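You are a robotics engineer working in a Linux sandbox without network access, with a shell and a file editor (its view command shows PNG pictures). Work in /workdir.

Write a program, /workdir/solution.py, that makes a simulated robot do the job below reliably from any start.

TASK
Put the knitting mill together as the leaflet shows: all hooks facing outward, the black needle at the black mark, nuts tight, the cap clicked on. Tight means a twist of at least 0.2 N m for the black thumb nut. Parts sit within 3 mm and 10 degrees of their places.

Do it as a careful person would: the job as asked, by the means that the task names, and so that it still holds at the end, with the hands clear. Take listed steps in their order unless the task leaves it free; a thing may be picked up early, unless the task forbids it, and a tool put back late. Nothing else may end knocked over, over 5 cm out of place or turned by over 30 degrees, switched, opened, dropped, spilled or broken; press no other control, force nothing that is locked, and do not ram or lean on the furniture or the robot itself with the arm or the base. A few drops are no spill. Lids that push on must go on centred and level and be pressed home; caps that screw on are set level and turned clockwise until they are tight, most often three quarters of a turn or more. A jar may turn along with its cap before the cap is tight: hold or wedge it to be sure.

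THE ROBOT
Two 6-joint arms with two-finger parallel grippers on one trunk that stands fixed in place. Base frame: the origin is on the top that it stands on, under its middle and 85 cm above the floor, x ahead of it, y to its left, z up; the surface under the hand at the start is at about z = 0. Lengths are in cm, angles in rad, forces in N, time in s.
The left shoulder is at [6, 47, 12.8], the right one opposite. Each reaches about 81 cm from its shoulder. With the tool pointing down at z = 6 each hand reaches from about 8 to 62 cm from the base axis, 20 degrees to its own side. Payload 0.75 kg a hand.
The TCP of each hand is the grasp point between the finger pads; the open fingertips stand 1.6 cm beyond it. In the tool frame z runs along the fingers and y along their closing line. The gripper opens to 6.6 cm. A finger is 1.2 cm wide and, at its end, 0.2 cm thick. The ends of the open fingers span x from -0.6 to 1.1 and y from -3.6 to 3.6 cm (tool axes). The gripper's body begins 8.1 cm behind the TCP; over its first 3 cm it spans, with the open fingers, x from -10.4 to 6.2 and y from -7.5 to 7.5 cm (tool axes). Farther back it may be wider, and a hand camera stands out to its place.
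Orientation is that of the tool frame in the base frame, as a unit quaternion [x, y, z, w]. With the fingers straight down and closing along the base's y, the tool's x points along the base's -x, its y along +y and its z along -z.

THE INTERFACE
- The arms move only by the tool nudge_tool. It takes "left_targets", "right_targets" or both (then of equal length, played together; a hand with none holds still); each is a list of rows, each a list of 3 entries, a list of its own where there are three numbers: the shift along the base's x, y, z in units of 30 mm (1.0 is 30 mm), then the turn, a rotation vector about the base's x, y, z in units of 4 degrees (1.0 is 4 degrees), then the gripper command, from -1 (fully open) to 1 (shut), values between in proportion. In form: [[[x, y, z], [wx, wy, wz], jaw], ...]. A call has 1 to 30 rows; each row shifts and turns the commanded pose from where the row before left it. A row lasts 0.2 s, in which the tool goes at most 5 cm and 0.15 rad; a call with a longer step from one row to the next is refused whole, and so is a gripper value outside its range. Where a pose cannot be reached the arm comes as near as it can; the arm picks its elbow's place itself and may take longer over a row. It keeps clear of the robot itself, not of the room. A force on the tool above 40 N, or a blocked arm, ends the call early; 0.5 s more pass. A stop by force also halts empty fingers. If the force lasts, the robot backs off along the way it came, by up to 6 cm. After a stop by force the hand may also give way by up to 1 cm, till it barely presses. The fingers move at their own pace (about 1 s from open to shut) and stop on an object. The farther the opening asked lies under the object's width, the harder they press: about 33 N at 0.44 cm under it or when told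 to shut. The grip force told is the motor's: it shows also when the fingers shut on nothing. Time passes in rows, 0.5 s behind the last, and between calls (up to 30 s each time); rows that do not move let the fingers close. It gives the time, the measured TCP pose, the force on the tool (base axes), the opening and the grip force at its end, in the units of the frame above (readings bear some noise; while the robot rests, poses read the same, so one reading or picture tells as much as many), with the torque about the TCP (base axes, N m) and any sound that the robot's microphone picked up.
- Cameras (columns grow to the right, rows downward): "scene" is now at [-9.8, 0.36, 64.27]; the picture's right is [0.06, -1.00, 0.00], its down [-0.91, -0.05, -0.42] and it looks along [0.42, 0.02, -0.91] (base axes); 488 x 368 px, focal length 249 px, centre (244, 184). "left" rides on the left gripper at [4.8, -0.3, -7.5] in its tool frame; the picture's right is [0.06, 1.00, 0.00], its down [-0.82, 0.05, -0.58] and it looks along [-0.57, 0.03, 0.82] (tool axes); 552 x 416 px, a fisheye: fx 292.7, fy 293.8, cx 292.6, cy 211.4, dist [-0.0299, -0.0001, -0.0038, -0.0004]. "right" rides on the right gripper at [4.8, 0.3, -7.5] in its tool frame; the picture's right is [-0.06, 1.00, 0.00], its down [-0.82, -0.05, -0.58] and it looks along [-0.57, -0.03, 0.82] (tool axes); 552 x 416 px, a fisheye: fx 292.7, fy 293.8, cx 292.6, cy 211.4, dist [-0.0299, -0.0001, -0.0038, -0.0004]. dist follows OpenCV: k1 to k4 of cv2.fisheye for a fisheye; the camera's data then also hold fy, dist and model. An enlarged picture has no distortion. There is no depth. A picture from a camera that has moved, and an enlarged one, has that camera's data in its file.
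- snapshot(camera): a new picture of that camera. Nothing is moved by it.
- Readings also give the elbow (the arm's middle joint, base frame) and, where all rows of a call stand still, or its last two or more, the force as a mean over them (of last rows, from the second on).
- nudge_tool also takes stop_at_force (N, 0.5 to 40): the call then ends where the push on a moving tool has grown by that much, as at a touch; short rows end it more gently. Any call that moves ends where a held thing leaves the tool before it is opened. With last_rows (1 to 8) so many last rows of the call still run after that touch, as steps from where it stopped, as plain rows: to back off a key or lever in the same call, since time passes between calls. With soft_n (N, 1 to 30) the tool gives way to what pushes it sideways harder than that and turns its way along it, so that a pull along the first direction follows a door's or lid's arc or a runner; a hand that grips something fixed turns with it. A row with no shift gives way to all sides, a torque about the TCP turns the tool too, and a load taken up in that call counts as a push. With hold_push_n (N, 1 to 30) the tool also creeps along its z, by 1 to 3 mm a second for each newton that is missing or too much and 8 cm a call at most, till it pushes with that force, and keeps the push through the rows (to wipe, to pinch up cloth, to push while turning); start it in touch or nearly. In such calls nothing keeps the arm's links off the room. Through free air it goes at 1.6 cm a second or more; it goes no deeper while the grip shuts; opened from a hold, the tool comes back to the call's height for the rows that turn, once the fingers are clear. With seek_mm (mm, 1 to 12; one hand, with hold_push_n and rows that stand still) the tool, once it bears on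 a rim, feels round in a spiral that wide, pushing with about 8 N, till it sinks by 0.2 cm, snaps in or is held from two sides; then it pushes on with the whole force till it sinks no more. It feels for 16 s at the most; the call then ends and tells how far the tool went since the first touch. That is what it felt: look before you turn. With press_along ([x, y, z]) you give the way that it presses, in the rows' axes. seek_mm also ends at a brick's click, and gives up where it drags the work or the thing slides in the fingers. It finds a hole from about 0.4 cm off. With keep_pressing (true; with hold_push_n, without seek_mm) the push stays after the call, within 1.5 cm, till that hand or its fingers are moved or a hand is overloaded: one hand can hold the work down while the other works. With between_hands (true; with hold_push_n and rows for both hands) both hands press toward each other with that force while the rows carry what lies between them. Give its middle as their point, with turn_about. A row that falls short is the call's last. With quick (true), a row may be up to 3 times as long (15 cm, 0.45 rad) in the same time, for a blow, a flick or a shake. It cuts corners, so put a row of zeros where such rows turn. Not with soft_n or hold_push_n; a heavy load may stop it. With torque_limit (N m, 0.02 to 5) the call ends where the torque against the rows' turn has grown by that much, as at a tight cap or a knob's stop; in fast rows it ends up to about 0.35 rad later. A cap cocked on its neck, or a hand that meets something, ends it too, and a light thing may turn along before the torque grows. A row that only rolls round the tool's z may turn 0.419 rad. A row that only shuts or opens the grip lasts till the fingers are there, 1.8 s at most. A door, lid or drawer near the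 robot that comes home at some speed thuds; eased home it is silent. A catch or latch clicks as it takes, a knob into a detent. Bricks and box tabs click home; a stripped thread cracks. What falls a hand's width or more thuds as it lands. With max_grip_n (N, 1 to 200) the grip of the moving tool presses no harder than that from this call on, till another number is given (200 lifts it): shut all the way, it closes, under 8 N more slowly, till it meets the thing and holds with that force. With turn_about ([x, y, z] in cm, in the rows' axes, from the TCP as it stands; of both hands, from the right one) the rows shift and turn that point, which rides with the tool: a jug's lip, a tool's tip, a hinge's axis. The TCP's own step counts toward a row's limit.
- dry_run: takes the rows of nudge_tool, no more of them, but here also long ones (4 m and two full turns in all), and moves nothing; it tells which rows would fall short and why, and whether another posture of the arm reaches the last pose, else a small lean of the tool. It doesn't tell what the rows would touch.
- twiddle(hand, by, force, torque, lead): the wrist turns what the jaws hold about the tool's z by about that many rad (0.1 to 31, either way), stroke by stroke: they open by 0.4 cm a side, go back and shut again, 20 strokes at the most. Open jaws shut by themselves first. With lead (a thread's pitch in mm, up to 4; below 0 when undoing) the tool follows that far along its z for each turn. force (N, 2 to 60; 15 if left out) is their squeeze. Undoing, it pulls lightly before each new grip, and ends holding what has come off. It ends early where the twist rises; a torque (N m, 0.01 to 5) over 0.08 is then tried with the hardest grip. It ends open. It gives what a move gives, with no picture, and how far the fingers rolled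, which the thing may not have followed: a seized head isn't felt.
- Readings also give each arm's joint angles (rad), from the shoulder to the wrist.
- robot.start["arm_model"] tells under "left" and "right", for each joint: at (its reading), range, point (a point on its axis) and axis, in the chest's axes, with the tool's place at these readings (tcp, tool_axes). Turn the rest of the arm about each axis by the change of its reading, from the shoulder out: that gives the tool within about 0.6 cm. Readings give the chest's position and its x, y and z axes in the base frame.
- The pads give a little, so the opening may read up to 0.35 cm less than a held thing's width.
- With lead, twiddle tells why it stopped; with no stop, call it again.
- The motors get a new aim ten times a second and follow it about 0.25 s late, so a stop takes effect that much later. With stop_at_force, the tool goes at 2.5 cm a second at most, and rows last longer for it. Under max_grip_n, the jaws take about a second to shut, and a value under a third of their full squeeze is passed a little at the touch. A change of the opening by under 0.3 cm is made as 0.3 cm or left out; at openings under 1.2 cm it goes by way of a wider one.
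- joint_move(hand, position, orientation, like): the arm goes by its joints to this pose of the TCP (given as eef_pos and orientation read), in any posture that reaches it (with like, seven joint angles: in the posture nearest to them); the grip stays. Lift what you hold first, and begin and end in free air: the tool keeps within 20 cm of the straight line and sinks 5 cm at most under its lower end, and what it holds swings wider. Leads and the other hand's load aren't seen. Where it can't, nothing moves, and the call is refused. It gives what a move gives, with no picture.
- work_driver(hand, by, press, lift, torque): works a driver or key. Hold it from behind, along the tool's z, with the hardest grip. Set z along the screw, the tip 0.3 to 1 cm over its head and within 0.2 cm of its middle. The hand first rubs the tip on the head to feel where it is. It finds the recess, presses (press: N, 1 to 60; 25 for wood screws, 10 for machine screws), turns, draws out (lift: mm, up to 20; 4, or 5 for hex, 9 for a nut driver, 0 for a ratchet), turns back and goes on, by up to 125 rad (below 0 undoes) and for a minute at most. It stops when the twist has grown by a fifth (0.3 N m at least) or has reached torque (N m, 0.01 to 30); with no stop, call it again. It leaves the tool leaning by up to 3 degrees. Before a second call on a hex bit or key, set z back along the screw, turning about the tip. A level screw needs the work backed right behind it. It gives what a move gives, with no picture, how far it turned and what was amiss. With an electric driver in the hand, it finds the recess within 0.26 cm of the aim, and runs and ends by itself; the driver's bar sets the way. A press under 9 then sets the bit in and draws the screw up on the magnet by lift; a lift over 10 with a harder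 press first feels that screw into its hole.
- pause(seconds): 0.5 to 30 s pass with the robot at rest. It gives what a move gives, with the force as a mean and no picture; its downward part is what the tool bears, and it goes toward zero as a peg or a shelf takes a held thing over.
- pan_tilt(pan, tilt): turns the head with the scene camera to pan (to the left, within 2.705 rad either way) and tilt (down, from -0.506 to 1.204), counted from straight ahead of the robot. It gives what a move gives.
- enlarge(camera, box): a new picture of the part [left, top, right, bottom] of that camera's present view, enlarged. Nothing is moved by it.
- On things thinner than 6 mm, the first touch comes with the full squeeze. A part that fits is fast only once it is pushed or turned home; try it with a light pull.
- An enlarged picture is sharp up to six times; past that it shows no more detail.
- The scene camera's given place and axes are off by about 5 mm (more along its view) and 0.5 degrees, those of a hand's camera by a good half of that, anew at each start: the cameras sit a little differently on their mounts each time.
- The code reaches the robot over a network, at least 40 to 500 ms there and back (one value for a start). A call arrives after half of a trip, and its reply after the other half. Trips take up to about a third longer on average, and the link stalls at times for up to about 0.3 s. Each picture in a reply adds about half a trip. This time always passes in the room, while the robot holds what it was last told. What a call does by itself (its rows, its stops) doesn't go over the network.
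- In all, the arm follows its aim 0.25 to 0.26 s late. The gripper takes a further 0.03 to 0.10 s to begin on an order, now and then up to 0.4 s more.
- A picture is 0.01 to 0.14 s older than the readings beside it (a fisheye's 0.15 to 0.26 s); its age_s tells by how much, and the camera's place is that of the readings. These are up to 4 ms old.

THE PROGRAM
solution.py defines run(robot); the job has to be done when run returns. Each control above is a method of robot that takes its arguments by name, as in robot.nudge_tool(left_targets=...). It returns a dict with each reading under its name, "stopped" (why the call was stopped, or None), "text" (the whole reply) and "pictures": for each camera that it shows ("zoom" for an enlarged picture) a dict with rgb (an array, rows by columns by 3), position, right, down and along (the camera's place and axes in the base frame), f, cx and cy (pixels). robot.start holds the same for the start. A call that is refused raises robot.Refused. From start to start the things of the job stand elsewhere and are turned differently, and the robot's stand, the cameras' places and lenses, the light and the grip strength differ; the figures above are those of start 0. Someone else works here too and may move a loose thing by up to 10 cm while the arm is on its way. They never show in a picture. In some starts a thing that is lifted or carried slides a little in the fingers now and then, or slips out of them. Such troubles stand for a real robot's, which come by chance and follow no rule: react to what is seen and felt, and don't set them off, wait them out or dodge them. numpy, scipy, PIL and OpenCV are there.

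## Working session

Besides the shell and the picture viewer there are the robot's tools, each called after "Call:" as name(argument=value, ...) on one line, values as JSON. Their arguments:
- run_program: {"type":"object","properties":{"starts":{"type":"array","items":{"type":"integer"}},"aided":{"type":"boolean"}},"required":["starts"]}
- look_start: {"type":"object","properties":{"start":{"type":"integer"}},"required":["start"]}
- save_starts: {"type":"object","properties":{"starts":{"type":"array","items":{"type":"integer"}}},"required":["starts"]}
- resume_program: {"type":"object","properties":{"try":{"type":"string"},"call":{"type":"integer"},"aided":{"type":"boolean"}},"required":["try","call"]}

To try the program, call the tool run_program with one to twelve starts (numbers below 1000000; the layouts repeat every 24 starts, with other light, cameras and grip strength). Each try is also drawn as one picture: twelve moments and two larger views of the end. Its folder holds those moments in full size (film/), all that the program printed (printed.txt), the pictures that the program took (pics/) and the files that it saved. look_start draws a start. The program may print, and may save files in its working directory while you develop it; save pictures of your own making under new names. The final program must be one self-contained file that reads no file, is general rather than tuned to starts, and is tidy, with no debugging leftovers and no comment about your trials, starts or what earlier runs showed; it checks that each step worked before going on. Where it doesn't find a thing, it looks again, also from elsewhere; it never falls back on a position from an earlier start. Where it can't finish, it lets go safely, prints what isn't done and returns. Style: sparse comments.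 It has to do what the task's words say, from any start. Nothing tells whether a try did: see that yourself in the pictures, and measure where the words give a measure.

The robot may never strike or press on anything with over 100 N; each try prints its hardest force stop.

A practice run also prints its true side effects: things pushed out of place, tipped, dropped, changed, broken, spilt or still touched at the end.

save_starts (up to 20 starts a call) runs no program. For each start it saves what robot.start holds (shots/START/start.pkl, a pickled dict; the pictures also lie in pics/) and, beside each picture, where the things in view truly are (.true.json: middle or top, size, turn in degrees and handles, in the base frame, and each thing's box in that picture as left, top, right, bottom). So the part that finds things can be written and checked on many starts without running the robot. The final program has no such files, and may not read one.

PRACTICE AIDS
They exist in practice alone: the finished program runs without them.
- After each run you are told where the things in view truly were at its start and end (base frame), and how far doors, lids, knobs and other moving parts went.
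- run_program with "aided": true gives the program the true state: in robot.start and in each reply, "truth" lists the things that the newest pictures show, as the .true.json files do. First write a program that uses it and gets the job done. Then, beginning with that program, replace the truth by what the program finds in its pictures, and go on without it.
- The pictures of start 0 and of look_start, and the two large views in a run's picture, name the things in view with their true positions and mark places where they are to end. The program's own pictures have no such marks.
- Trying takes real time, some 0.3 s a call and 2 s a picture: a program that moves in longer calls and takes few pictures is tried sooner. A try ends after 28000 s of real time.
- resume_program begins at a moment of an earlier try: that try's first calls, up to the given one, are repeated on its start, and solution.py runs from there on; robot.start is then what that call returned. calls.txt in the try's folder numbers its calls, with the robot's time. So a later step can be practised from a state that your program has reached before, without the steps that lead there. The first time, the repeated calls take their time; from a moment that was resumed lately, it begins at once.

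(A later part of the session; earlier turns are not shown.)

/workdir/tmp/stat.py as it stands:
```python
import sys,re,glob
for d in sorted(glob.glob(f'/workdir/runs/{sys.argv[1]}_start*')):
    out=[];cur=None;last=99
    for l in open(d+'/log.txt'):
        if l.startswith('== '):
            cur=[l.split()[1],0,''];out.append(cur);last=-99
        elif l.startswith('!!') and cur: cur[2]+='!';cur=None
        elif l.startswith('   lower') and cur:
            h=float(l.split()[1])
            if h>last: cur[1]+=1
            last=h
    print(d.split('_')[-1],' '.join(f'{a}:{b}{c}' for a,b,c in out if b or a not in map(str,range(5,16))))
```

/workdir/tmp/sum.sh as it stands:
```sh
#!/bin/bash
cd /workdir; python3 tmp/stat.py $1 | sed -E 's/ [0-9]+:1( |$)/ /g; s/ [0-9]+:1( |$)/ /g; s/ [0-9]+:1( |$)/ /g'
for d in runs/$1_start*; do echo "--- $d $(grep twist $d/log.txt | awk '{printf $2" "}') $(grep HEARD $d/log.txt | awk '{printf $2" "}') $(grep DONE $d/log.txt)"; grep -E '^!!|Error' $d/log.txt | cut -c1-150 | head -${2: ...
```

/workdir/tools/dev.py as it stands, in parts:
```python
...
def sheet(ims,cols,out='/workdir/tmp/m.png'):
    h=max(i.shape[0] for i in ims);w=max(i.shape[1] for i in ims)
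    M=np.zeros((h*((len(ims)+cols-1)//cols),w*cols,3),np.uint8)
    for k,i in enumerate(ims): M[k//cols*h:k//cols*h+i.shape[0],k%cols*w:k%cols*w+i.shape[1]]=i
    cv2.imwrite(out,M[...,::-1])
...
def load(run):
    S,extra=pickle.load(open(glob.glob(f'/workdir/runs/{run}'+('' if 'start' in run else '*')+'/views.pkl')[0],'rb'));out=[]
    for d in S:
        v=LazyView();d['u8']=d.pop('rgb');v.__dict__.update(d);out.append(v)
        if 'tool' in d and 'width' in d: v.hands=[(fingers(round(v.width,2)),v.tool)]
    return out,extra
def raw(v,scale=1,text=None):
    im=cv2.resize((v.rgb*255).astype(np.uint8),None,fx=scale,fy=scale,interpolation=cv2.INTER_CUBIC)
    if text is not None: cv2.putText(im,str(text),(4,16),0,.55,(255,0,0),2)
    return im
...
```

Call:
run_program(starts=[76,77,78,79,80,81,82,83,84,85,86,87])

```text
start 76: the program ran to its end; ended at 1363 s after 767 calls; force stops 0; side effects: none; picture: runs/048_start76/film.png
truly, at the start (base frame, cm): yellow gear ring middle [31.6, 26.0, 1.6], turned 78.0 degrees; teal clamp ring middle [24.8, -24.0, 1.4], turned -50.0 degrees; black hook needle middle [11.0, 21.4, 4.5], turned 180.0 degrees; blue hook needle middle [11.0, 17.8, 4.5], turned 180.0 degrees; blue hook needle middle [11.0, 14.2, 4.5], turned 180.0 degrees; blue hook needle middle [11.0, -14.2, 4.5], turned 180.0 degrees; blue hook needle middle [11.0, -17.8, 4.5], turned 180.0 degrees; blue hook needle middle [11.0, -21.4, 4.5], turned 180.0 degrees; blue hook needle middle [11.0, -25.0, 4.5], turned 180.0 degrees; blue hook needle middle [11.0, -28.6, 4.5], turned 180.0 degrees; blue hook needle middle [11.0, -32.2, 4.5], turned 180.0 degrees; blue hook needle middle [11.0, 32.2, 4.5], turned 180.0 degrees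; blue hook needle middle [11.0, 28.6, 4.5], turned 180.0 degrees; blue hook needle middle [11.0, 25.0, 4.5], turned 180.0 degrees; white crank wheel middle [10.9, -2.8, 4.2], turned -90.0 degrees; green yarn guide middle [21.2, 24.6, 1.5], turned 4.0 degrees
truly, at the end (base frame, cm): yellow gear ring middle [23.6, 0.5, 3.0], turned 96.0 degrees; teal clamp ring middle [23.7, 0.5, 4.4], turned -62.0 degrees; black hook needle middle [18.6, 0.6, 8.1], turned 178.0 degrees; blue hook needle middle [26.3, 4.7, 8.1], turned 58.0 degrees; blue hook needle middle [28.1, 2.8, 8.1], turned 28.0 degrees; blue hook needle middle [28.7, 0.3, 8.1], turned -2.0 degrees; blue hook needle middle [28.0, -2.2, 8.1], turned -32.0 degrees; blue hook needle middle [26.0, -4.0, 8.1], turned -62.0 degrees; blue hook needle middle [23.5, -4.6, 8.1], turned -92.0 degrees; blue hook needle middle [21.0, -3.9, 8.1], turned -122.0 degrees; blue hook needle middle [19.2, -1.9, 8.1], turned -151.0 degrees; blue hook needle middle [19.3, 3.1, 8.1], turned 148.0 degrees; blue hook needle middle [21.3, 4.9, 8.1], turned 118.0 degrees; blue hook needle middle [23.7, 5.5, 8.1], turned 88.0 degrees; white crank wheel middle [17.5, -6.5, 5.6], turned -92.0 degrees; green yarn guide middle [30.0, 4.6, 6.5], turned 33.0 degrees

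start 77: the program ran to its end; ended at 1564 s after 900 calls; force stops 0; side effects: none; picture: runs/048_start77/film.png
truly, at the start (base frame, cm): yellow gear ring middle [26.3, 34.4, 1.6], turned 64.0 degrees; teal clamp ring middle [24.8, -24.0, 1.4], turned -50.0 degrees; black hook needle middle [11.0, 21.4, 4.5], turned 180.0 degrees; blue hook needle middle [11.0, 17.8, 4.5], turned 180.0 degrees; blue hook needle middle [11.0, -14.2, 4.5], turned 180.0 degrees; blue hook needle middle [11.0, -17.8, 4.5], turned 180.0 degrees; blue hook needle middle [11.0, -21.4, 4.5], turned 180.0 degrees; blue hook needle middle [11.0, -25.0, 4.5], turned 180.0 degrees; blue hook needle middle [11.0, -28.6, 4.5], turned 180.0 degrees; blue hook needle middle [11.0, -32.2, 4.5], turned 180.0 degrees; blue hook needle middle [11.0, 32.2, 4.5], turned 180.0 degrees; blue hook needle middle [11.0, 28.6, 4.5], turned 180.0 degrees; blue hook needle middle [11.0, 25.0, 4.5], turned 180.0 degrees; white crank wheel middle [10.9, -2.8, 4.2], turned -90.0 degrees; green yarn guide middle [19.3, 14.8, 1.5], turned -91.0 degrees; orange row counter middle [2.0, 29.2, 1.1], turned -27.0 degrees
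truly, at the end (base frame, cm): yellow gear ring middle [23.7, -0.1, 3.0], turned -19.0 degrees; teal clamp ring middle [23.8, -0.1, 4.4], turned -63.0 degrees; black hook needle middle [18.8, 0.2, 8.1], turned 176.0 degrees; blue hook needle middle [26.5, 4.1, 8.1], turned 57.0 degrees; blue hook needle middle [28.3, 2.1, 8.1], turned 27.0 degrees; blue hook needle middle [28.8, -0.4, 8.1], turned -4.0 degrees; blue hook needle middle [28.0, -2.9, 8.1], turned -34.0 degrees; blue hook needle middle [26.0, -4.6, 8.1], turned -64.0 degrees; blue hook needle middle [23.5, -5.2, 8.1], turned -93.0 degrees; blue hook needle middle [21.0, -4.3, 8.1], turned -123.0 degrees; blue hook needle middle [19.2, -2.4, 8.1], turned -153.0 degrees; blue hook needle middle [19.6, 2.8, 8.1], turned 147.0 degrees; blue hook needle middle [21.5, 4.4, 8.1], turned 116.0 degrees; blue hook needle middle [24.1, 4.9, 8.1], turned 87.0 degrees; white crank wheel middle [17.4, -6.8, 5.6], turned -94.0 degrees; green yarn guide middle [30.3, 3.9, 6.6], turned 32.0 degrees

start 78: the program ran to its end; ended at 1159 s after 718 calls; force stops 0; side effects: none; picture: runs/048_start78/film.png
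truly, at the start (base frame, cm): yellow gear ring middle [25.3, 36.7, 1.3], turned -172.0 degrees; teal clamp ring middle [24.8, -24.0, 1.4], turned -50.0 degrees; black hook needle middle [11.0, 21.4, 4.5], turned 180.0 degrees; blue hook needle middle [11.0, 17.8, 4.5], turned 180.0 degrees; blue hook needle middle [11.0, 14.2, 4.5], turned 180.0 degrees; blue hook needle middle [11.0, -14.2, 4.5], turned 180.0 degrees; blue hook needle middle [11.0, -17.8, 4.5], turned 180.0 degrees; blue hook needle middle [11.0, -21.4, 4.5], turned 180.0 degrees; blue hook needle middle [11.0, -25.0, 4.5], turned 180.0 degrees; blue hook needle middle [11.0, -28.6, 4.5], turned 180.0 degrees; blue hook needle middle [11.0, -32.2, 4.5], turned 180.0 degrees; blue hook needle middle [11.0, 32.2, 4.5], turned 180.0 degrees; blue hook needle middle [11.0, 28.6, 4.5], turned 180.0 degrees; blue hook needle middle [11.0, 25.0, 4.5], turned 180.0 degrees; white crank wheel middle [10.9, -2.8, 4.2], turned -90.0 degrees; green yarn guide middle [35.4, 23.9, 1.2], turned -68.0 degrees
truly, at the end (base frame, cm): yellow gear ring middle [23.7, -0.2, 3.0], turned 85.0 degrees; teal clamp ring middle [23.9, -0.1, 4.4], turned -62.0 degrees; black hook needle middle [18.8, 0.1, 8.1], turned 178.0 degrees; blue hook needle middle [26.5, 4.1, 8.1], turned 58.0 degrees; blue hook needle middle [28.2, 2.2, 8.1], turned 28.0 degrees; blue hook needle middle [28.8, -0.3, 8.1], turned -2.0 degrees; blue hook needle middle [28.1, -2.8, 8.1], turned -32.0 degrees; blue hook needle middle [26.2, -4.6, 8.1], turned -63.0 degrees; blue hook needle middle [23.6, -5.2, 8.1], turned -92.0 degrees; blue hook needle middle [21.1, -4.4, 8.1], turned -121.0 degrees; blue hook needle middle [19.4, -2.5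, 8.1], turned -153.0 degrees; blue hook needle middle [19.5, 2.6, 8.1], turned 148.0 degrees; blue hook needle middle [21.5, 4.3, 8.1], turned 118.0 degrees; blue hook needle middle [24.0, 4.9, 8.1], turned 88.0 degrees; white crank wheel middle [17.6, -7.0, 5.6], turned -92.0 degrees; green yarn guide middle [30.3, 4.1, 6.6], turned 33.0 degrees

start 79: the program ran to its end; ended at 2526 s after 1464 calls; force stops 0; side effects: none; picture: runs/048_start79/film.png
truly, at the start (base frame, cm): yellow gear ring middle [22.8, 37.4, 1.3], turned 39.0 degrees; teal clamp ring middle [24.8, -24.0, 1.4], turned -50.0 degrees; black hook needle middle [11.1, 21.4, 4.5], turned 180.0 degrees; blue hook needle middle [11.0, 17.8, 4.5], turned 180.0 degrees; blue hook needle middle [11.0, 14.2, 4.5], turned 180.0 degrees; blue hook needle middle [11.0, -14.2, 4.5], turned 180.0 degrees; blue hook needle middle [11.0, -17.8, 4.5], turned 180.0 degrees; blue hook needle middle [11.0, -21.4, 4.5], turned 180.0 degrees; blue hook needle middle [11.0, -25.0, 4.5], turned 180.0 degrees; blue hook needle middle [11.0, -28.6, 4.5], turned 180.0 degrees; blue hook needle middle [11.0, -32.2, 4.5], turned 180.0 degrees; blue hook needle middle [11.1, 32.2, 4.5], turned 180.0 degrees; blue hook needle middle [11.1, 28.6, 4.5], turned 180.0 degrees; blue hook needle middle [11.1, 25.0, 4.5], turned 180.0 degrees; white crank wheel middle [10.9, -2.8, 4.2], turned -90.0 degrees; green yarn guide middle [24.6, 15.3, 1.5], turned -111.0 degrees
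truly, at the end (base frame, cm): yellow gear ring middle [23.7, -0.1, 3.0], turned -46.0 degrees; teal clamp ring middle [23.7, 0.1, 4.4], turned -61.0 degrees; black hook needle middle [18.6, 0.1, 8.1], turned 179.0 degrees; blue hook needle middle [26.4, 4.2, 8.1], turned 59.0 degrees; blue hook needle middle [28.2, 2.4, 8.1], turned 29.0 degrees; blue hook needle middle [28.8, -0.1, 8.1], turned -2.0 degrees; blue hook needle middle [28.0, -2.7, 8.1], turned -31.0 degrees; blue hook needle middle [26.2, -4.4, 8.1], turned -62.0 degrees; blue hook needle middle [23.6, -5.1, 8.1], turned -91.0 degrees; blue hook needle middle [21.1, -4.4, 8.1], turned -121.0 degrees; blue hook needle middle [19.3, -2.5, 8.1], turned -151.0 degrees; blue hook needle middle [19.5, 2.6, 8.1], turned 149.0 degrees; blue hook needle middle [21.3, 4.4, 8.1], turned 118.0 degrees; blue hook needle middle [23.9, 5.0, 8.1], turned 89.0 degrees; white crank wheel middle [9.0, 0.3, 3.5], turned 133.0 degrees; green yarn guide middle [24.5, 15.2, 1.5], turned -112.0 degrees
Traceback (most recent call last):
  File "solution.py", line 1927, in run
    try: body(B,robot)
         ~~~~^^^^^^^^^
  File "solution.py", line 1959, in body
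    B.assemble()
    ~~~~~~~~~~^^
  File "solution.py", line 1865, in assemble
    raise Trouble(f"the {seat.part.name} could not be fitted")
<run_path>.Trouble: the white crank wheel could not be fitted

start 80: the program ran to its end; ended at 1380 s after 716 calls; force stops 0; side effects: none; picture: runs/048_start80/film.png
truly, at the start (base frame, cm): yellow gear ring middle [33.0, 32.5, 1.3], turned 67.0 degrees; teal clamp ring middle [24.8, -24.0, 1.4], turned -50.0 degrees; black hook needle middle [11.0, 21.4, 4.5], turned -180.0 degrees; blue hook needle middle [11.0, 17.8, 4.5], turned -180.0 degrees; blue hook needle middle [11.0, 14.2, 4.5], turned -180.0 degrees; blue hook needle middle [11.0, -14.2, 4.5], turned -180.0 degrees; blue hook needle middle [11.0, -17.8, 4.5], turned -180.0 degrees; blue hook needle middle [11.0, -21.4, 4.5], turned -180.0 degrees; blue hook needle middle [11.0, -25.0, 4.5], turned -180.0 degrees; blue hook needle middle [11.0, -28.6, 4.5], turned -180.0 degrees; blue hook needle middle [11.0, -32.2, 4.5], turned -180.0 degrees; blue hook needle middle [11.0, 32.2, 4.5], turned -180.0 degrees; blue hook needle middle [11.0, 28.6, 4.5], turned -180.0 degrees; blue hook needle middle [11.0, 25.0, 4.5], turned -180.0 degrees; white crank wheel middle [10.9, -2.8, 4.2], turned -90.0 degrees; green yarn guide middle [19.2, 17.4, 1.5], turned 124.0 degrees
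truly, at the end (base frame, cm): yellow gear ring middle [23.8, -0.2, 3.0], turned 66.0 degrees; teal clamp ring middle [23.7, -0.1, 4.4], turned -62.0 degrees; black hook needle middle [18.7, -0.1, 8.1], turned 178.0 degrees; blue hook needle middle [26.4, 4.1, 8.1], turned 58.0 degrees; blue hook needle middle [28.3, 2.2, 8.1], turned 28.0 degrees; blue hook needle middle [28.8, -0.3, 8.1], turned -2.0 degrees; blue hook needle middle [28.0, -2.8, 8.1], turned -32.0 degrees; blue hook needle middle [26.1, -4.7, 8.1], turned -62.0 degrees; blue hook needle middle [23.6, -5.2, 8.1], turned -92.0 degrees; blue hook needle middle [21.0, -4.5, 8.1], turned -122.0 degrees; blue hook needle middle [19.3, -2.6, 8.1], turned -152.0 degrees; blue hook needle middle [19.5, 2.5, 8.1], turned 148.0 degrees; blue hook needle middle [21.4, 4.2, 8.1], turned 118.0 degrees; blue hook needle middle [23.9, 4.8, 8.1], turned 88.0 degrees; white crank wheel middle [17.6, -7.1, 5.6], turned -91.0 degrees; green yarn guide middle [30.3, 4.0, 6.6], turned 33.0 degrees

start 81: the program ran to its end; ended at 1250 s after 738 calls; force stops 0; side effects: none; picture: runs/048_start81/film.png
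truly, at the start (base frame, cm): yellow gear ring middle [24.7, 36.7, 1.3], turned 17.0 degrees; teal clamp ring middle [24.8, -24.0, 1.4], turned -50.0 degrees; black hook needle middle [11.0, 21.4, 4.5], turned 180.0 degrees; blue hook needle middle [11.0, 17.8, 4.5], turned 180.0 degrees; blue hook needle middle [11.0, 14.2, 4.5], turned 180.0 degrees; blue hook needle middle [11.0, -17.8, 4.5], turned 180.0 degrees; blue hook needle middle [11.0, -21.4, 4.5], turned 180.0 degrees; blue hook needle middle [11.0, -25.0, 4.5], turned 180.0 degrees; blue hook needle middle [11.0, -28.6, 4.5], turned 180.0 degrees; blue hook needle middle [11.0, -32.2, 4.5], turned 180.0 degrees; blue hook needle middle [11.0, 32.2, 4.5], turned 180.0 degrees; blue hook needle middle [11.0, 28.6, 4.5], turned 180.0 degrees; blue hook needle middle [11.0, 25.0, 4.5], turned 180.0 degrees; white crank wheel middle [10.9, -2.8, 4.2], turned -90.0 degrees; green yarn guide middle [27.0, 20.9, 1.5], turned -62.0 degrees; orange row counter middle [1.1, 33.2, 1.1], turned 61.0 degrees
truly, at the end (base frame, cm): yellow gear ring middle [23.9, 0.0, 3.0], turned -66.0 degrees; teal clamp ring middle [23.9, 0.1, 4.4], turned -61.0 degrees; black hook needle middle [18.8, 0.1, 8.1], turned 179.0 degrees; blue hook needle middle [26.5, 4.3, 8.1], turned 59.0 degrees; blue hook needle middle [28.3, 2.4, 8.1], turned 28.0 degrees; blue hook needle middle [29.0, 0.0, 8.1], turned -1.0 degrees; blue hook needle middle [28.2, -2.6, 8.1], turned -31.0 degrees; blue hook needle middle [26.3, -4.4, 8.1], turned -61.0 degrees; blue hook needle middle [23.8, -5.0, 8.1], turned -91.0 degrees; blue hook needle middle [21.3, -4.3, 8.1], turned -121.0 degrees; blue hook needle middle [19.5, -2.4, 8.1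], turned -151.0 degrees; blue hook needle middle [19.6, 2.7, 8.1], turned 149.0 degrees; blue hook needle middle [21.4, 4.5, 8.1], turned 119.0 degrees; blue hook needle middle [24.0, 5.1, 8.1], turned 89.0 degrees; white crank wheel middle [17.8, -7.0, 5.6], turned -90.0 degrees; green yarn guide middle [30.2, 4.3, 6.5], turned 34.0 degrees

start 82: the program ran to its end; ended at 1250 s after 735 calls; force stops 0; side effects: none; picture: runs/048_start82/film.png
truly, at the start (base frame, cm): yellow gear ring middle [29.9, 29.2, 1.6], turned 166.0 degrees; teal clamp ring middle [24.8, -24.0, 1.4], turned -50.0 degrees; black hook needle middle [11.0, 21.4, 4.5], turned 180.0 degrees; blue hook needle middle [11.0, 17.8, 4.5], turned 180.0 degrees; blue hook needle middle [11.0, 14.2, 4.5], turned 180.0 degrees; blue hook needle middle [11.0, -25.0, 4.5], turned 180.0 degrees; blue hook needle middle [11.0, -32.2, 4.5], turned 180.0 degrees; blue hook needle middle [11.0, 32.2, 4.5], turned 180.0 degrees; blue hook needle middle [11.0, 28.6, 4.5], turned 180.0 degrees; blue hook needle middle [11.0, 25.0, 4.5], turned 180.0 degrees; white crank wheel middle [10.9, -2.8, 4.2], turned -90.0 degrees; green yarn guide middle [35.3, -7.6, 1.2], turned -14.0 degrees; orange row counter middle [2.1, 19.2, 1.1], turned 119.0 degrees; black thumb nut middle [11.1, 9.2, 1.7], turned -90.0 degrees; black thumb nut middle [11.1, 4.0, 1.7], turned -90.0 degrees; red shaft cap middle [11.1, -9.4, 1.7], turned -90.0 degrees
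truly, at the end (base frame, cm): yellow gear ring middle [23.9, 0.1, 3.0], turned 85.0 degrees; teal clamp ring middle [24.0, 0.0, 4.4], turned -61.0 degrees; black hook needle middle [18.9, 0.2, 8.1], turned 179.0 degrees; blue hook needle middle [26.5, 4.4, 8.1], turned 59.0 degrees; blue hook needle middle [28.4, 2.6, 8.1], turned 29.0 degrees; blue hook needle middle [29.0, 0.0, 8.1], turned -1.0 degrees; blue hook needle middle [28.3, -2.6, 8.1], turned -31.0 degrees; blue hook needle middle [26.3, -4.4, 8.1], turned -61.0 degrees; blue hook needle middle [23.8, -5.0, 8.1], turned -91.0 degrees; blue hook needle middle [21.3, -4.2, 8.1], turned -121.0 degrees; blue hook needle middle [19.6, -2.4, 8.1], turned -151.0 degrees; blue hook needle middle [19.5, 2.7, 8.1], turned 149.0 degrees; blue hook needle middle [21.5, 4.5, 8.1], turned 119.0 degrees; blue hook needle middle [24.0, 5.1, 8.1], turned 89.0 degrees; white crank wheel middle [17.8, -6.9, 5.6], turned -91.0 degrees; green yarn guide middle [30.3, 4.4, 6.6], turned 34.0 degrees

start 83: the program ran to its end; ended at 1242 s after 728 calls; force stops 0; side effects: none; picture: runs/048_start83/film.png
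truly, at the start (base frame, cm): yellow gear ring middle [27.4, 31.6, 1.6], turned -136.0 degrees; teal clamp ring middle [24.8, -24.0, 1.4], turned -50.0 degrees; black hook needle middle [11.0, 21.4, 4.5], turned 180.0 degrees; blue hook needle middle [11.0, 17.8, 4.5], turned 180.0 degrees; blue hook needle middle [11.0, 14.2, 4.5], turned 180.0 degrees; blue hook needle middle [11.0, -14.2, 4.5], turned 180.0 degrees; blue hook needle middle [11.0, -17.8, 4.5], turned 180.0 degrees; blue hook needle middle [11.0, -21.4, 4.5], turned 180.0 degrees; blue hook needle middle [11.0, -25.0, 4.5], turned 180.0 degrees; blue hook needle middle [11.0, -28.6, 4.5], turned 180.0 degrees; blue hook needle middle [11.0, -32.2, 4.5], turned 180.0 degrees; blue hook needle middle [11.0, 32.2, 4.5], turned 180.0 degrees; blue hook needle middle [11.0, 28.6, 4.5], turned 180.0 degrees; blue hook needle middle [11.0, 25.0, 4.5], turned 180.0 degrees; white crank wheel middle [10.9, -2.8, 4.2], turned -90.0 degrees; green yarn guide middle [39.1, 19.5, 0.6], turned 148.0 degrees
truly, at the end (base frame, cm): yellow gear ring middle [23.6, -0.3, 3.0], turned 144.0 degrees; teal clamp ring middle [23.8, -0.2, 4.4], turned -62.0 degrees; black hook needle middle [18.7, 0.0, 8.1], turned 178.0 degrees; blue hook needle middle [26.3, 4.1, 8.1], turned 58.0 degrees; blue hook needle middle [28.2, 2.2, 8.1], turned 28.0 degrees; blue hook needle middle [28.7, -0.4, 8.1], turned -2.0 degrees; blue hook needle middle [28.0, -2.9, 8.1], turned -32.0 degrees; blue hook needle middle [26.1, -4.7, 8.1], turned -62.0 degrees; blue hook needle middle [23.5, -5.2, 8.1], turned -92.0 degrees; blue hook needle middle [21.0, -4.5, 8.1], turned -122.0 degrees; blue hook needle middle [19.3, -2.5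, 8.1], turned -152.0 degrees; blue hook needle middle [19.5, 2.5, 8.1], turned 148.0 degrees; blue hook needle middle [21.3, 4.3, 8.1], turned 118.0 degrees; blue hook needle middle [23.8, 4.8, 8.1], turned 88.0 degrees; white crank wheel middle [17.5, -7.1, 5.6], turned -92.0 degrees; green yarn guide middle [30.2, 4.0, 6.6], turned 33.0 degrees

start 84: the program ran to its end; ended at 1300 s after 710 calls; force stops 0; side effects: none; picture: runs/048_start84/film.png
truly, at the start (base frame, cm): yellow gear ring middle [31.5, 31.3, 1.4], turned 103.0 degrees; teal clamp ring middle [24.8, -24.0, 1.4], turned -50.0 degrees; black hook needle middle [11.0, 21.4, 4.5], turned 180.0 degrees; blue hook needle middle [11.0, -25.0, 4.5], turned 180.0 degrees; blue hook needle middle [11.0, -28.6, 4.5], turned 180.0 degrees; blue hook needle middle [11.0, -32.2, 4.5], turned 180.0 degrees; blue hook needle middle [11.0, 32.2, 4.5], turned 180.0 degrees; blue hook needle middle [11.0, 28.6, 4.5], turned 180.0 degrees; blue hook needle middle [11.0, 25.0, 4.5], turned 180.0 degrees; white crank wheel middle [10.9, -2.8, 4.2], turned -90.0 degrees; green yarn guide middle [31.5, 15.8, 5.1], turned 180.0 degrees; orange row counter middle [0.9, 25.4, 1.1], turned 124.0 degrees; black thumb nut middle [11.1, 9.2, 1.7], turned -90.0 degrees; black thumb nut middle [11.1, 4.0, 1.7], turned -90.0 degrees; eyelet press lever middle [39.5, -48.0, 29.9], turned to -0.0 degrees (shut 0.0, open 50.0); eyelet press ram middle [42.0, -48.0, 10.9], slid to 0.0 (shut 0.0, open 2.2)
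truly, at the end (base frame, cm): yellow gear ring middle [23.9, -0.1, 3.0], turned 102.0 degrees; teal clamp ring middle [23.9, -0.1, 4.4], turned -61.0 degrees; black hook needle middle [18.9, -0.1, 8.1], turned 179.0 degrees; blue hook needle middle [26.5, 4.2, 8.1], turned 59.0 degrees; blue hook needle middle [28.3, 2.3, 8.1], turned 29.0 degrees; blue hook needle middle [28.9, -0.2, 8.1], turned -1.0 degrees; blue hook needle middle [28.2, -2.8, 8.1], turned -31.0 degrees; blue hook needle middle [26.3, -4.6, 8.1], turned -61.0 degrees; blue hook needle middle [23.8, -5.2, 8.1], turned -91.0 degrees; blue hook needle middle [21.3, -4.5, 8.1], turned -120.0 degrees; blue hook needle middle [19.5, -2.6, 8.1], turned -151.0 degrees; blue hook needle middle [19.5, 2.4, 8.1], turned 149.0 degrees; blue hook needle middle [21.4, 4.2, 8.1], turned 119.0 degrees; blue hook needle middle [24.0, 4.9, 8.1], turned 89.0 degrees; white crank wheel middle [17.8, -7.2, 5.6], turned -94.0 degrees; green yarn guide middle [30.2, 4.1, 6.5], turned 34.0 degrees
truly, parts that move: eyelet press lever turns from 0 (shut) to 50 (open) degrees: -0 at the start, -0 to -0 on the way, -0 at the end; eyelet press ram slides from 0 (shut) to 22 (open) mm: 0 at the start, 0 to 0 on the way, 0 at the end

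start 85: the program ran to its end; ended at 1654 s after 842 calls; force stops 0; side effects: none; picture: runs/048_start85/film.png
truly, at the start (base frame, cm): yellow gear ring middle [21.2, 31.2, 1.6], turned -9.0 degrees; teal clamp ring middle [24.8, -24.0, 1.4], turned -50.0 degrees; black hook needle middle [11.0, 21.4, 4.5], turned -180.0 degrees; blue hook needle middle [11.0, 17.8, 4.5], turned -180.0 degrees; blue hook needle middle [11.0, 14.2, 4.5], turned -180.0 degrees; blue hook needle middle [11.0, -14.2, 4.5], turned -180.0 degrees; blue hook needle middle [11.0, -17.8, 4.5], turned -180.0 degrees; blue hook needle middle [11.0, -21.4, 4.5], turned -180.0 degrees; blue hook needle middle [11.0, -25.0, 4.5], turned -180.0 degrees; blue hook needle middle [11.0, -28.6, 4.5], turned -180.0 degrees; blue hook needle middle [11.0, -32.2, 4.5], turned -180.0 degrees; blue hook needle middle [11.0, 32.2, 4.5], turned -180.0 degrees; blue hook needle middle [11.0, 28.6, 4.5], turned -180.0 degrees; blue hook needle middle [11.0, 25.0, 4.5], turned -180.0 degrees; white crank wheel middle [10.9, -2.8, 4.2], turned -90.0 degrees; green yarn guide middle [36.1, 24.4, 1.1], turned -69.0 degrees
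truly, at the end (base frame, cm): yellow gear ring middle [23.7, 0.2, 3.0], turned -12.0 degrees; teal clamp ring middle [23.7, 0.2, 4.4], turned -63.0 degrees; black hook needle middle [18.7, 0.5, 8.1], turned 175.0 degrees; blue hook needle middle [26.4, 4.5, 8.1], turned 57.0 degrees; blue hook needle middle [28.2, 2.5, 8.1], turned 27.0 degrees; blue hook needle middle [28.7, 0.1, 8.1], turned -3.0 degrees; blue hook needle middle [28.0, -2.5, 8.1], turned -33.0 degrees; blue hook needle middle [26.0, -4.3, 8.1], turned -63.0 degrees; blue hook needle middle [23.4, -4.8, 8.1], turned -93.0 degrees; blue hook needle middle [20.9, -4.0, 8.1], turned -122.0 degrees; blue hook needle middle [19.2, -2.0, 8.1], turned -153.0 degrees; blue hook needle middle [19.5, 2.9, 8.1], turned 147.0 degrees; blue hook needle middle [21.4, 4.8, 8.1], turned 117.0 degrees; blue hook needle middle [23.9, 5.3, 8.1], turned 87.0 degrees; white crank wheel middle [17.4, -6.5, 5.6], turned -94.0 degrees; green yarn guide middle [30.2, 4.3, 6.6], turned 32.0 degrees

start 86: the program ran to its end; ended at 1138 s after 709 calls; force stops 0; side effects: none; picture: runs/048_start86/film.png
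truly, at the start (base frame, cm): yellow gear ring middle [34.6, 27.7, 1.5], turned 45.0 degrees; teal clamp ring middle [24.8, -24.0, 1.4], turned -50.0 degrees; black hook needle middle [11.0, 21.4, 4.5], turned -180.0 degrees; blue hook needle middle [11.0, 17.8, 4.5], turned -180.0 degrees; blue hook needle middle [11.0, 14.2, 4.5], turned -180.0 degrees; blue hook needle middle [11.0, -25.0, 4.5], turned -180.0 degrees; blue hook needle middle [11.0, -28.6, 4.5], turned -180.0 degrees; blue hook needle middle [11.0, -32.2, 4.5], turned -180.0 degrees; blue hook needle middle [11.0, 32.2, 4.5], turned -180.0 degrees; blue hook needle middle [11.0, 28.6, 4.5], turned -180.0 degrees; blue hook needle middle [11.0, 25.0, 4.5], turned -180.0 degrees; white crank wheel middle [10.9, -2.8, 4.2], turned -90.0 degrees; green yarn guide middle [21.5, 22.9, 1.5], turned 38.0 degrees; orange row counter middle [1.7, 11.4, 1.1], turned -85.0 degrees; black thumb nut middle [11.1, 9.2, 1.7], turned -90.0 degrees; black thumb nut middle [11.1, 4.0, 1.7], turned -90.0 degrees
truly, at the end (base frame, cm): yellow gear ring middle [24.0, 0.2, 3.0], turned 46.0 degrees; teal clamp ring middle [24.1, 0.2, 4.4], turned -61.0 degrees; black hook needle middle [18.9, 0.1, 8.1], turned 179.0 degrees; blue hook needle middle [26.5, 4.4, 8.1], turned 59.0 degrees; blue hook needle middle [28.5, 2.5, 8.1], turned 29.0 degrees; blue hook needle middle [29.1, 0.1, 8.1], turned -1.0 degrees; blue hook needle middle [28.3, -2.4, 8.1], turned -30.0 degrees; blue hook needle middle [26.5, -4.4, 8.1], turned -61.0 degrees; blue hook needle middle [23.9, -4.9, 8.1], turned -91.0 degrees; blue hook needle middle [21.4, -4.2, 8.1], turned -121.0 degrees; blue hook needle middle [19.6, -2.5, 8.1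], turned -151.0 degrees; blue hook needle middle [19.6, 2.7, 8.1], turned 149.0 degrees; blue hook needle middle [21.5, 4.4, 8.1], turned 119.0 degrees; blue hook needle middle [24.1, 5.1, 8.1], turned 89.0 degrees; white crank wheel middle [18.0, -6.9, 5.6], turned -90.0 degrees; green yarn guide middle [30.3, 4.3, 6.5], turned 34.0 degrees

start 87: the program ran to its end; ended at 1407 s after 727 calls; force stops 0; side effects: none; picture: runs/048_start87/film.png
truly, at the start (base frame, cm): yellow gear ring middle [23.1, 29.5, 1.6], turned 165.0 degrees; teal clamp ring middle [24.8, -24.0, 1.4], turned -50.0 degrees; black hook needle middle [11.0, 21.4, 4.5], turned -180.0 degrees; blue hook needle middle [11.0, 17.8, 4.5], turned -180.0 degrees; blue hook needle middle [11.0, -21.4, 4.5], turned -180.0 degrees; blue hook needle middle [11.0, -25.0, 4.5], turned -180.0 degrees; blue hook needle middle [11.0, -28.6, 4.5], turned -180.0 degrees; blue hook needle middle [11.0, -32.2, 4.5], turned -180.0 degrees; blue hook needle middle [11.0, 32.2, 4.5], turned -180.0 degrees; blue hook needle middle [11.0, 28.6, 4.5], turned -180.0 degrees; blue hook needle middle [11.0, 25.0, 4.5], turned -180.0 degrees; white crank wheel middle [10.9, -2.8, 4.2], turned -90.0 degrees; green yarn guide middle [35.6, 24.7, 1.3], turned 113.0 degrees; orange row counter middle [3.6, 21.2, 1.1], turned 122.0 degrees; black thumb nut middle [11.1, 9.2, 1.7], turned -90.0 degrees; black thumb nut middle [11.1, 4.0, 1.7], turned -90.0 degrees
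truly, at the end (base frame, cm): yellow gear ring middle [24.1, 0.0, 3.0], turned -176.0 degrees; teal clamp ring middle [24.0, 0.1, 4.4], turned -61.0 degrees; black hook needle middle [19.0, 0.0, 8.1], turned 179.0 degrees; blue hook needle middle [26.5, 4.3, 8.1], turned 59.0 degrees; blue hook needle middle [28.4, 2.4, 8.1], turned 29.0 degrees; blue hook needle middle [29.0, 0.0, 8.1], turned -1.0 degrees; blue hook needle middle [28.3, -2.6, 8.1], turned -31.0 degrees; blue hook needle middle [26.4, -4.4, 8.1], turned -61.0 degrees; blue hook needle middle [23.9, -5.0, 8.1], turned -91.0 degrees; blue hook needle middle [21.4, -4.4, 8.1], turned -121.0 degrees; blue hook needle middle [19.5, -2.5, 8.1], turned -151.0 degrees; blue hook needle middle [19.7, 2.6, 8.1], turned 149.0 degrees; blue hook needle middle [21.5, 4.5, 8.1], turned 119.0 degrees; blue hook needle middle [24.0, 5.1, 8.1], turned 89.0 degrees; white crank wheel middle [17.9, -7.0, 5.6], turned -94.0 degrees; green yarn guide middle [30.2, 4.3, 6.5], turned 34.0 degrees
truly, parts that move: eyelet press lever turns from 0 (shut) to 50 (open) degrees: -0 at the start, -0 to -0 on the way, -0 at the end
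```

```bash
cd /workdir; tmp/sum.sh 048 3 | cut -c1-170; sed -n '/^== 16/,$p' runs/048_start79/log.txt | grep -v "review\|scene\]" | cut -c1-150 | head -50
```

```text
start76 7:3 15:1 
start77 1:2 9:2 17:1 19:2 19:2
start78 7:1 15:1 
start79 7:1 15:1 16:0!
start80 1:2 9:1 17:1 18:0 
start81 2:2 10:1 18:1 
start82 1:2 9:1 17:1 19:0 
start83 7:1 15:1 17:2 
start84 4:2 11:2 18:2 
start85 0:0! 1:2 9:1 17:1 
start86 4:2 11:2 19:1 
start87 7:1 15:1 19:0 19:0! 19:0 
--- runs/048_start76 0.30 0.29  snap  DONE 0 t 1357.4 calls 765
--- runs/048_start77 0.22 0.26 0.27 0.29 0.30  snap  DONE 0 t 1558.6 calls 898
--- runs/048_start78 0.29 0.30  snap  DONE 0 t 1155.3 calls 716
--- runs/048_start79 0.29 0.31   
!! the right arm was stopped on its way: stopped in row 9 (right hand): the held thing left the tool; the commanded pose is now the measured one t 101
!! no white crank wheel is to be seen t 1192.3 call 674 [[], []]
!! no white crank wheel is to be seen t 1368.1 call 785 [[], []]
--- runs/048_start80 0.34 0.32  snap  DONE 0 t 1373.2 calls 714
--- runs/048_start81 0.28 0.31 0.33  snap  DONE 0 t 1245.5 calls 736
--- runs/048_start82 0.29 0.29  snap  DONE 0 t 1246.5 calls 733
--- runs/048_start83 0.31 0.29  snap  DONE 0 t 1237.1 calls 726
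--- runs/048_start84 0.32 0.32  snap  DONE 0 t 1294.0 calls 708
--- runs/048_start85 0.27 0.30 0.27 0.28  snap  DONE 0 t 1646.4 calls 840
!! the yellow gear ring slipped from the fingers t 149.2 call 57 [['stopped in row 6 (left hand): the held thing left the tool; the commanded pose is 
--- runs/048_start86 0.31 0.29  snap  DONE 0 t 1134.0 calls 707
--- runs/048_start87 0.30 0.29  snap  DONE 0 t 1400.9 calls 725
!! the mill is not where it was t 1258.3 call 654 [[], []]
== 16 white crank wheel right cost 0.45 t 992.5 call 553  yaw/lean [(31, 0), (28, 0)]
   [100 white crank wheel]
  leaning 0.82 against 0.84
  inspect 0.84 0.63 0.85 [ 0.9 -0.1 -1.6 -0.2  0.2 -0.1]
    sink 0.9 [[-0.8, -0.4, 10.0]] [-0.2  0.1 -0.2]
    sink 0.0 [[-0.7, -0.0, 0.1]] [-0.2  0.1 -0.2]
  at grasp [ 0.2 -1.  -1.5 -0.2 -0.2  0. ]
  width 5.23 [-0.  -1.2 -1.7 -0.2 -0.2  0. ]
!! the right arm was stopped on its way: stopped in row 9 (right hand): the held thing left the tool; the commanded pose is now the measured one t 101
# ck seat 16 call 562
  track 0.71 [-0.  0.  0. -0.  0. -0.]
  rack 0.81 [ 11.18 -22.95] 
  rack 0.74 [11.23 23.42] 
  spot red cap 0.96 [  3.55 -11.44   1.07]
  spot orange row counter 0.31 [19.05 -3.76  3.35]
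  spot green yarn guide 0.90 [24.48 15.47  1.49]
red cap [  35.8 -121.5    8.4   70.2   67.3   67.5]
green yarn guide [280.7 128.3  15.4 -77.4 -54.9  54.1]
# ck seat 16 call 579
  spot white crank wheel 0.29 [9.09 1.29 4.79]
  spot white crank wheel 0.23 [10.73  2.12  4.15]
  spot white crank wheel 0.29 [9.11 1.36 4.82]
  spot white crank wheel 0.21 [10.83  2.21  4.18]
  spot white crank wheel 0.29 [9.   1.34 4.93]
  spot white crank wheel 0.23 [10.72  2.12  4.14]
  spot white crank wheel 0.29 [9.27 1.15 4.43]
  spot white crank wheel 0.23 [10.81  2.07  4.17]
  spot white crank wheel 0.27 [9.3  1.1  4.39]
  spot white crank wheel 0.21 [10.71  2.11  4.17]
  spot white crank wheel 0.27 [9.07 1.33 4.85]
  spot white crank wheel 0.23 [10.76  2.12  4.15]
  spot white crank wheel 0.29 [9.   1.35 4.88]
  spot white crank wheel 0.25 [10.73  2.09  4.15]
  spot white crank wheel 0.27 [9.1  1.32 4.85]
  spot white crank wheel 0.22 [9.83 2.88 4.12]
  spot white crank wheel 0.27 [9.02 1.34 4.89]
  spot white crank wheel 0.23 [10.73  2.12  4.14]
  spot white crank wheel 0.27 [9.33 1.12 4.41]
  spot white crank wheel 0.24 [10.72  2.16  4.16]
  spot white crank wheel 0.44 [9.77 0.93 4.76]
  spot white crank wheel 0.24 [10.74  2.12  4.17]
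  spot white crank wheel 0.28 [7.95 0.15 4.13]
  spot white crank wheel 0.27 [9.05 1.36 4.83]
  spot white crank wheel 0.22 [10.74  2.1   4.17]
  spot white crank wheel 0.30 [9.22 1.23 4.79]
  spot white crank wheel 0.23 [10.75  2.13  4.17]
  spot white crank wheel 0.29 [9.15 1.24 4.7 ]
  spot white crank wheel 0.22 [9.83 2.87 4.15]
  spot white crank wheel 0.29 [9.16 1.28 4.74]
  spot white crank wheel 0.23 [10.72  2.12  4.16]
```

```bash
cd /workdir; grep -n "held thing" runs/048_start79/log.txt | cut -c1-400; grep -n -B3 "spot white crank wheel 0.44\|spot white crank wheel 0.29 .9.09" runs/048_start79/log.txt | head -12; cat > tmp/v79.py <<'E'
exec(open('tools/dev.py').read())
V,_=load('048_start79')
print([(i,v.tag,tuple(v.size),round(v.f[0])) for i,v in enumerate(V) if 99<i<125])
ims=[raw(V[i],0.8,i) for i in (100,101,103,112,113,114)]
sheet(ims,3)
E
python3 tmp/v79.py
```

```text
517:!! the right arm was stopped on its way: stopped in row 9 (right hand): the held thing left the tool; the commanded pose is now the measured one t 1015.2 call 562 [[], ['stopped in row 9 (right hand): the held thing left the tool; the commanded pose is now the']]
556-# ck seat 16 call 579
557-   [114 scene]
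558-   [115 scene]
559:  spot white crank wheel 0.29 [9.09 1.29 4.79]
--
589-  spot white crank wheel 0.24 [10.72  2.16  4.16]
590-   [127 scene]
591-   [128 scene]
592:  spot white crank wheel 0.44 [9.77 0.93 4.76]
--
1138-  spot white crank wheel 0.24 [15.96 33.89  4.82]
1139-  spot white crank wheel 0.27 [9.37 1.32 4.3 ]
[(100, 'white crank wheel', (np.int64(552), np.int64(552)), 796), (101, 'scene', (np.int64(488), np.int64(368)), 221), (102, 'scene', (np.int64(488), np.int64(368)), 708), (103, 'scene', (np.int64(488), np.int64(368)), 772), (104, 'scene', (np.int64(488), np.int64(368)), 885), (105, 'scene', (np.int64(488), np.int64(368)), 885), (106, 'scene', (np.int64(488), np.int64(368)), 1317), (107, 'scene', (np.int64(488), np.int64(368)), 1333), (108, 'scene', (np.int64(488), np.int64(368)), 1317), (109, 'scene', (np.int64(488), np.int64(368)), 1314), (110, 'scene', (np.int64(488), np.int64(368)), 1317), (111, 'scene', (np.int64(488), np.int64(368)), 1314), (112, 'scene', (np.int64(488), np.int64(368)), 1333), (113, 'scene', (np.int64(488), np.int64(368)), 1317), (114, 'scene', (np.int64(488), np.int64(368)), 776), (115, 'scene', (np.int64(488), np.int64(368)), 471), (116, 'scene', (np.int64(488), np.int64(368)), 476), (117, 'scene', (np.int64(488), np.int64(368)), 440), (118, 'scene', (np.int64(488), np.int64(368)), 431), (119, 'scene', (np.int64(488), np.int64(368)), 776), (120, 'scene', (np.int64(488), np.int64(368)), 470), (121, 'scene', (np.int64(488), np.int64(368)), 476), (122, 'scene', (np.int64(488), np.int64(368)), 433), (123, 'scene', (np.int64(488), np.int64(368)), 463), (124, 'scene', (np.int64(488), np.int64(368)), 772)]
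```

View /workdir/tmp/m.png

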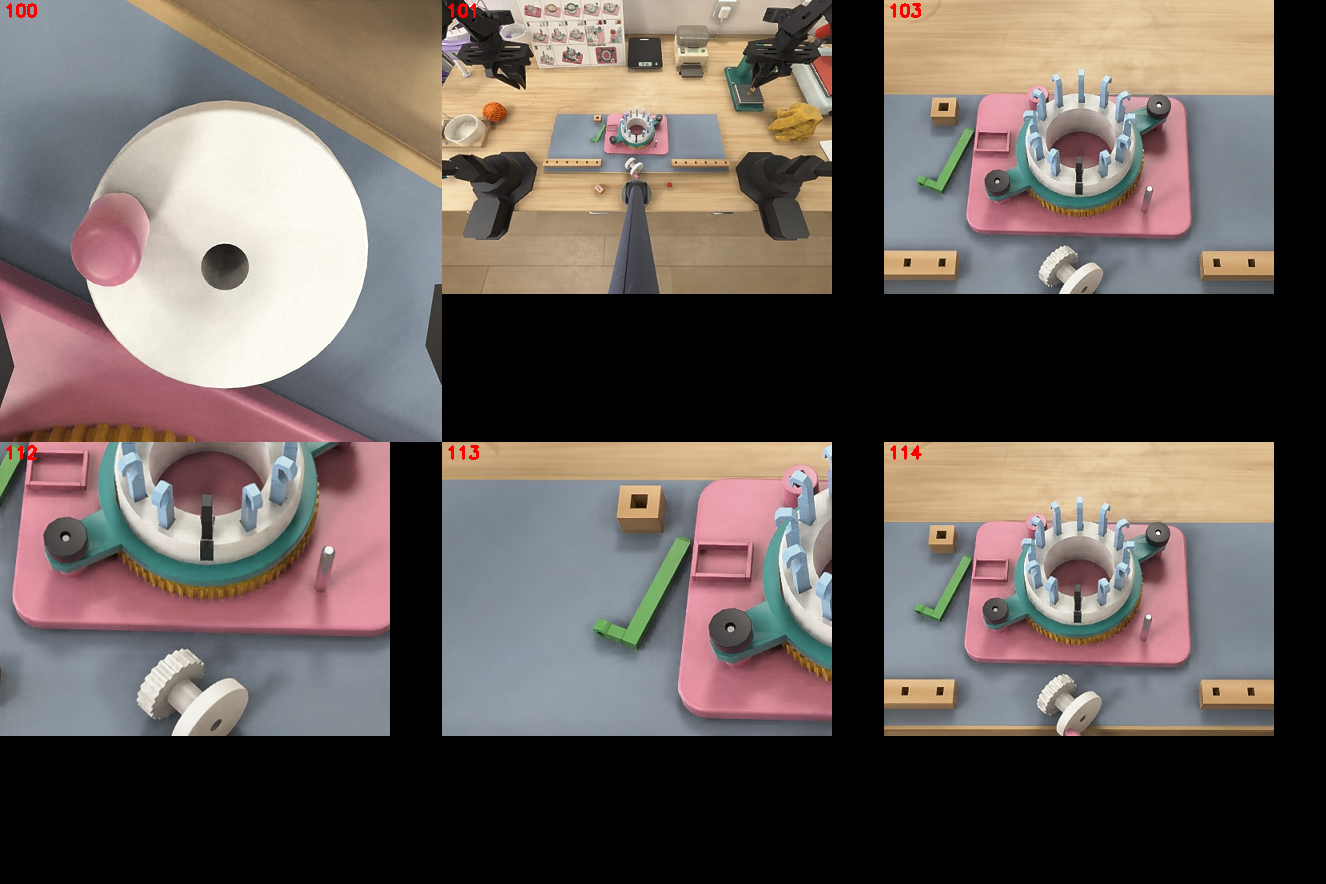

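```bash
cd /workdir; python3 - <<'E'
import glob,re
n=0
for f in sorted(glob.glob('runs/0[2-4]*_start*/log.txt')):
    L=open(f).read().split('\n');last=None;k=0
    full=any(l.startswith('== 0 ') for l in L) and any(l.startswith('== 5 ') for l in L);n+=full
    for l in L:
        if l.startswith('=='): last=l[:34]
        if l.startswith('  width'): k+=1
        if l.startswith('!!') and ('slipped' in l or 'held thing left' in l): print(f[5:-8],'lift',k,last,'|',l[3:75])
print(n,'full')
E
cat exp/drop.py | head -40; cat exp/e33.py | head -30
```

```text
027_start7 lift 1 == 0 yellow gear ring left cost 0. | the left arm was stopped on its way: stopped in row 9 (left hand): the h
030_start13 lift 1 == 0 yellow gear ring left cost 0. | the left arm was stopped on its way: stopped in row 5 (left hand): the h
043_start37 lift 1 == 0 yellow gear ring left cost 0. | the left arm was stopped on its way: stopped in row 4 (left hand): the h
043_start41 lift 1 == 0 yellow gear ring left cost 0. | the yellow gear ring slipped from the fingers t 142.1 call 56 [['stopped
043_start41 lift 18 == 16 white crank wheel right cost | the white crank wheel slipped from the fingers t 1294.7 call 634 [[], ['
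046_start51 lift 1 == 0 yellow gear ring left cost 0. | the yellow gear ring slipped from the fingers t 142.9 call 56 [['stopped
048_start79 lift 17 == 16 white crank wheel right cost | the right arm was stopped on its way: stopped in row 9 (right hand): the
048_start85 lift 1 == 0 yellow gear ring left cost 0. | the yellow gear ring slipped from the fingers t 149.2 call 57 [['stopped
86 full
TRAVEL=Fitter.travel
def dropping(self,arm,end,load=None,but=None):
    if load is not None and self.plan is not None and DROPS.get(self.plan.piece.part.name):
        s=DROPS[self.plan.piece.part.name].pop(0)
        self.park(*(o for o in self.arms if o is not arm));self.parked.discard(arm)
        a,b,_=self.route(arm,arm.true(),end,load,but)
        T=moved(a,gap(a,b)*s);arm.fly(a,T);say('== DROP',s,put(T@self.held,self.plan.piece.part.middle))
        arm.grip(min(OPEN,arm.width+0.6));arm.grip(0)
        raise Trouble('dropped')
    return TRAVEL(self,arm,end,load,but)
Fitter.travel=dropping
Fitter.open_seats=lambda self:[s for s in WANT if s not in [p.seat for p in self.pieces if p.home]]
def body(B,robot):
    setup(int(abs(robot.start['left_eef_pos'][0])*100))
    B.prepare()
    B.assemble()
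    say('DONE',len(B.open_seats()),'t',robot.t,'calls',robot.n)
    B.scene();B.scene(B.mill[:3,3]+4*Z,4)
run=guarded(body)
WANT=SEATS[:1];DROPS={}
def setup(k): DROPS[YELLOW.name]=[(0.2,0.35,0.5,0.65,0.8)[k%5]]
TRAVEL=Fitter.travel
def dropping(self,arm,end,load=None,but=None):
    if load is not None and self.plan is not None and DROPS.get(self.plan.piece.part.name):
        s=DROPS[self.plan.piece.part.name].pop(0)
        self.park(*(o for o in self.arms if o is not arm));self.parked.discard(arm)
        a,b,_=self.route(arm,arm.true(),end,load,but)
        T=moved(a,gap(a,b)*s);arm.fly(a,T);say('== DROP',s,put(T@self.held,self.plan.piece.part.middle))
        arm.grip(min(OPEN,arm.width+0.6));arm.grip(0)
        raise Trouble('dropped')
    return TRAVEL(self,arm,end,load,but)
Fitter.travel=dropping
Fitter.open_seats=lambda self:[s for s in WANT if s not in [p.seat for p in self.pieces if p.home]]
def body(B,robot):
    setup(int(abs(robot.start['left_eef_pos'][0])*100))
    B.prepare()
    B.assemble()
    say('DONE',len(B.open_seats()),'t',robot.t,'calls',robot.n)
    B.scene();B.scene(B.mill[:3,3]+4*Z,4)
run=guarded(body)
```

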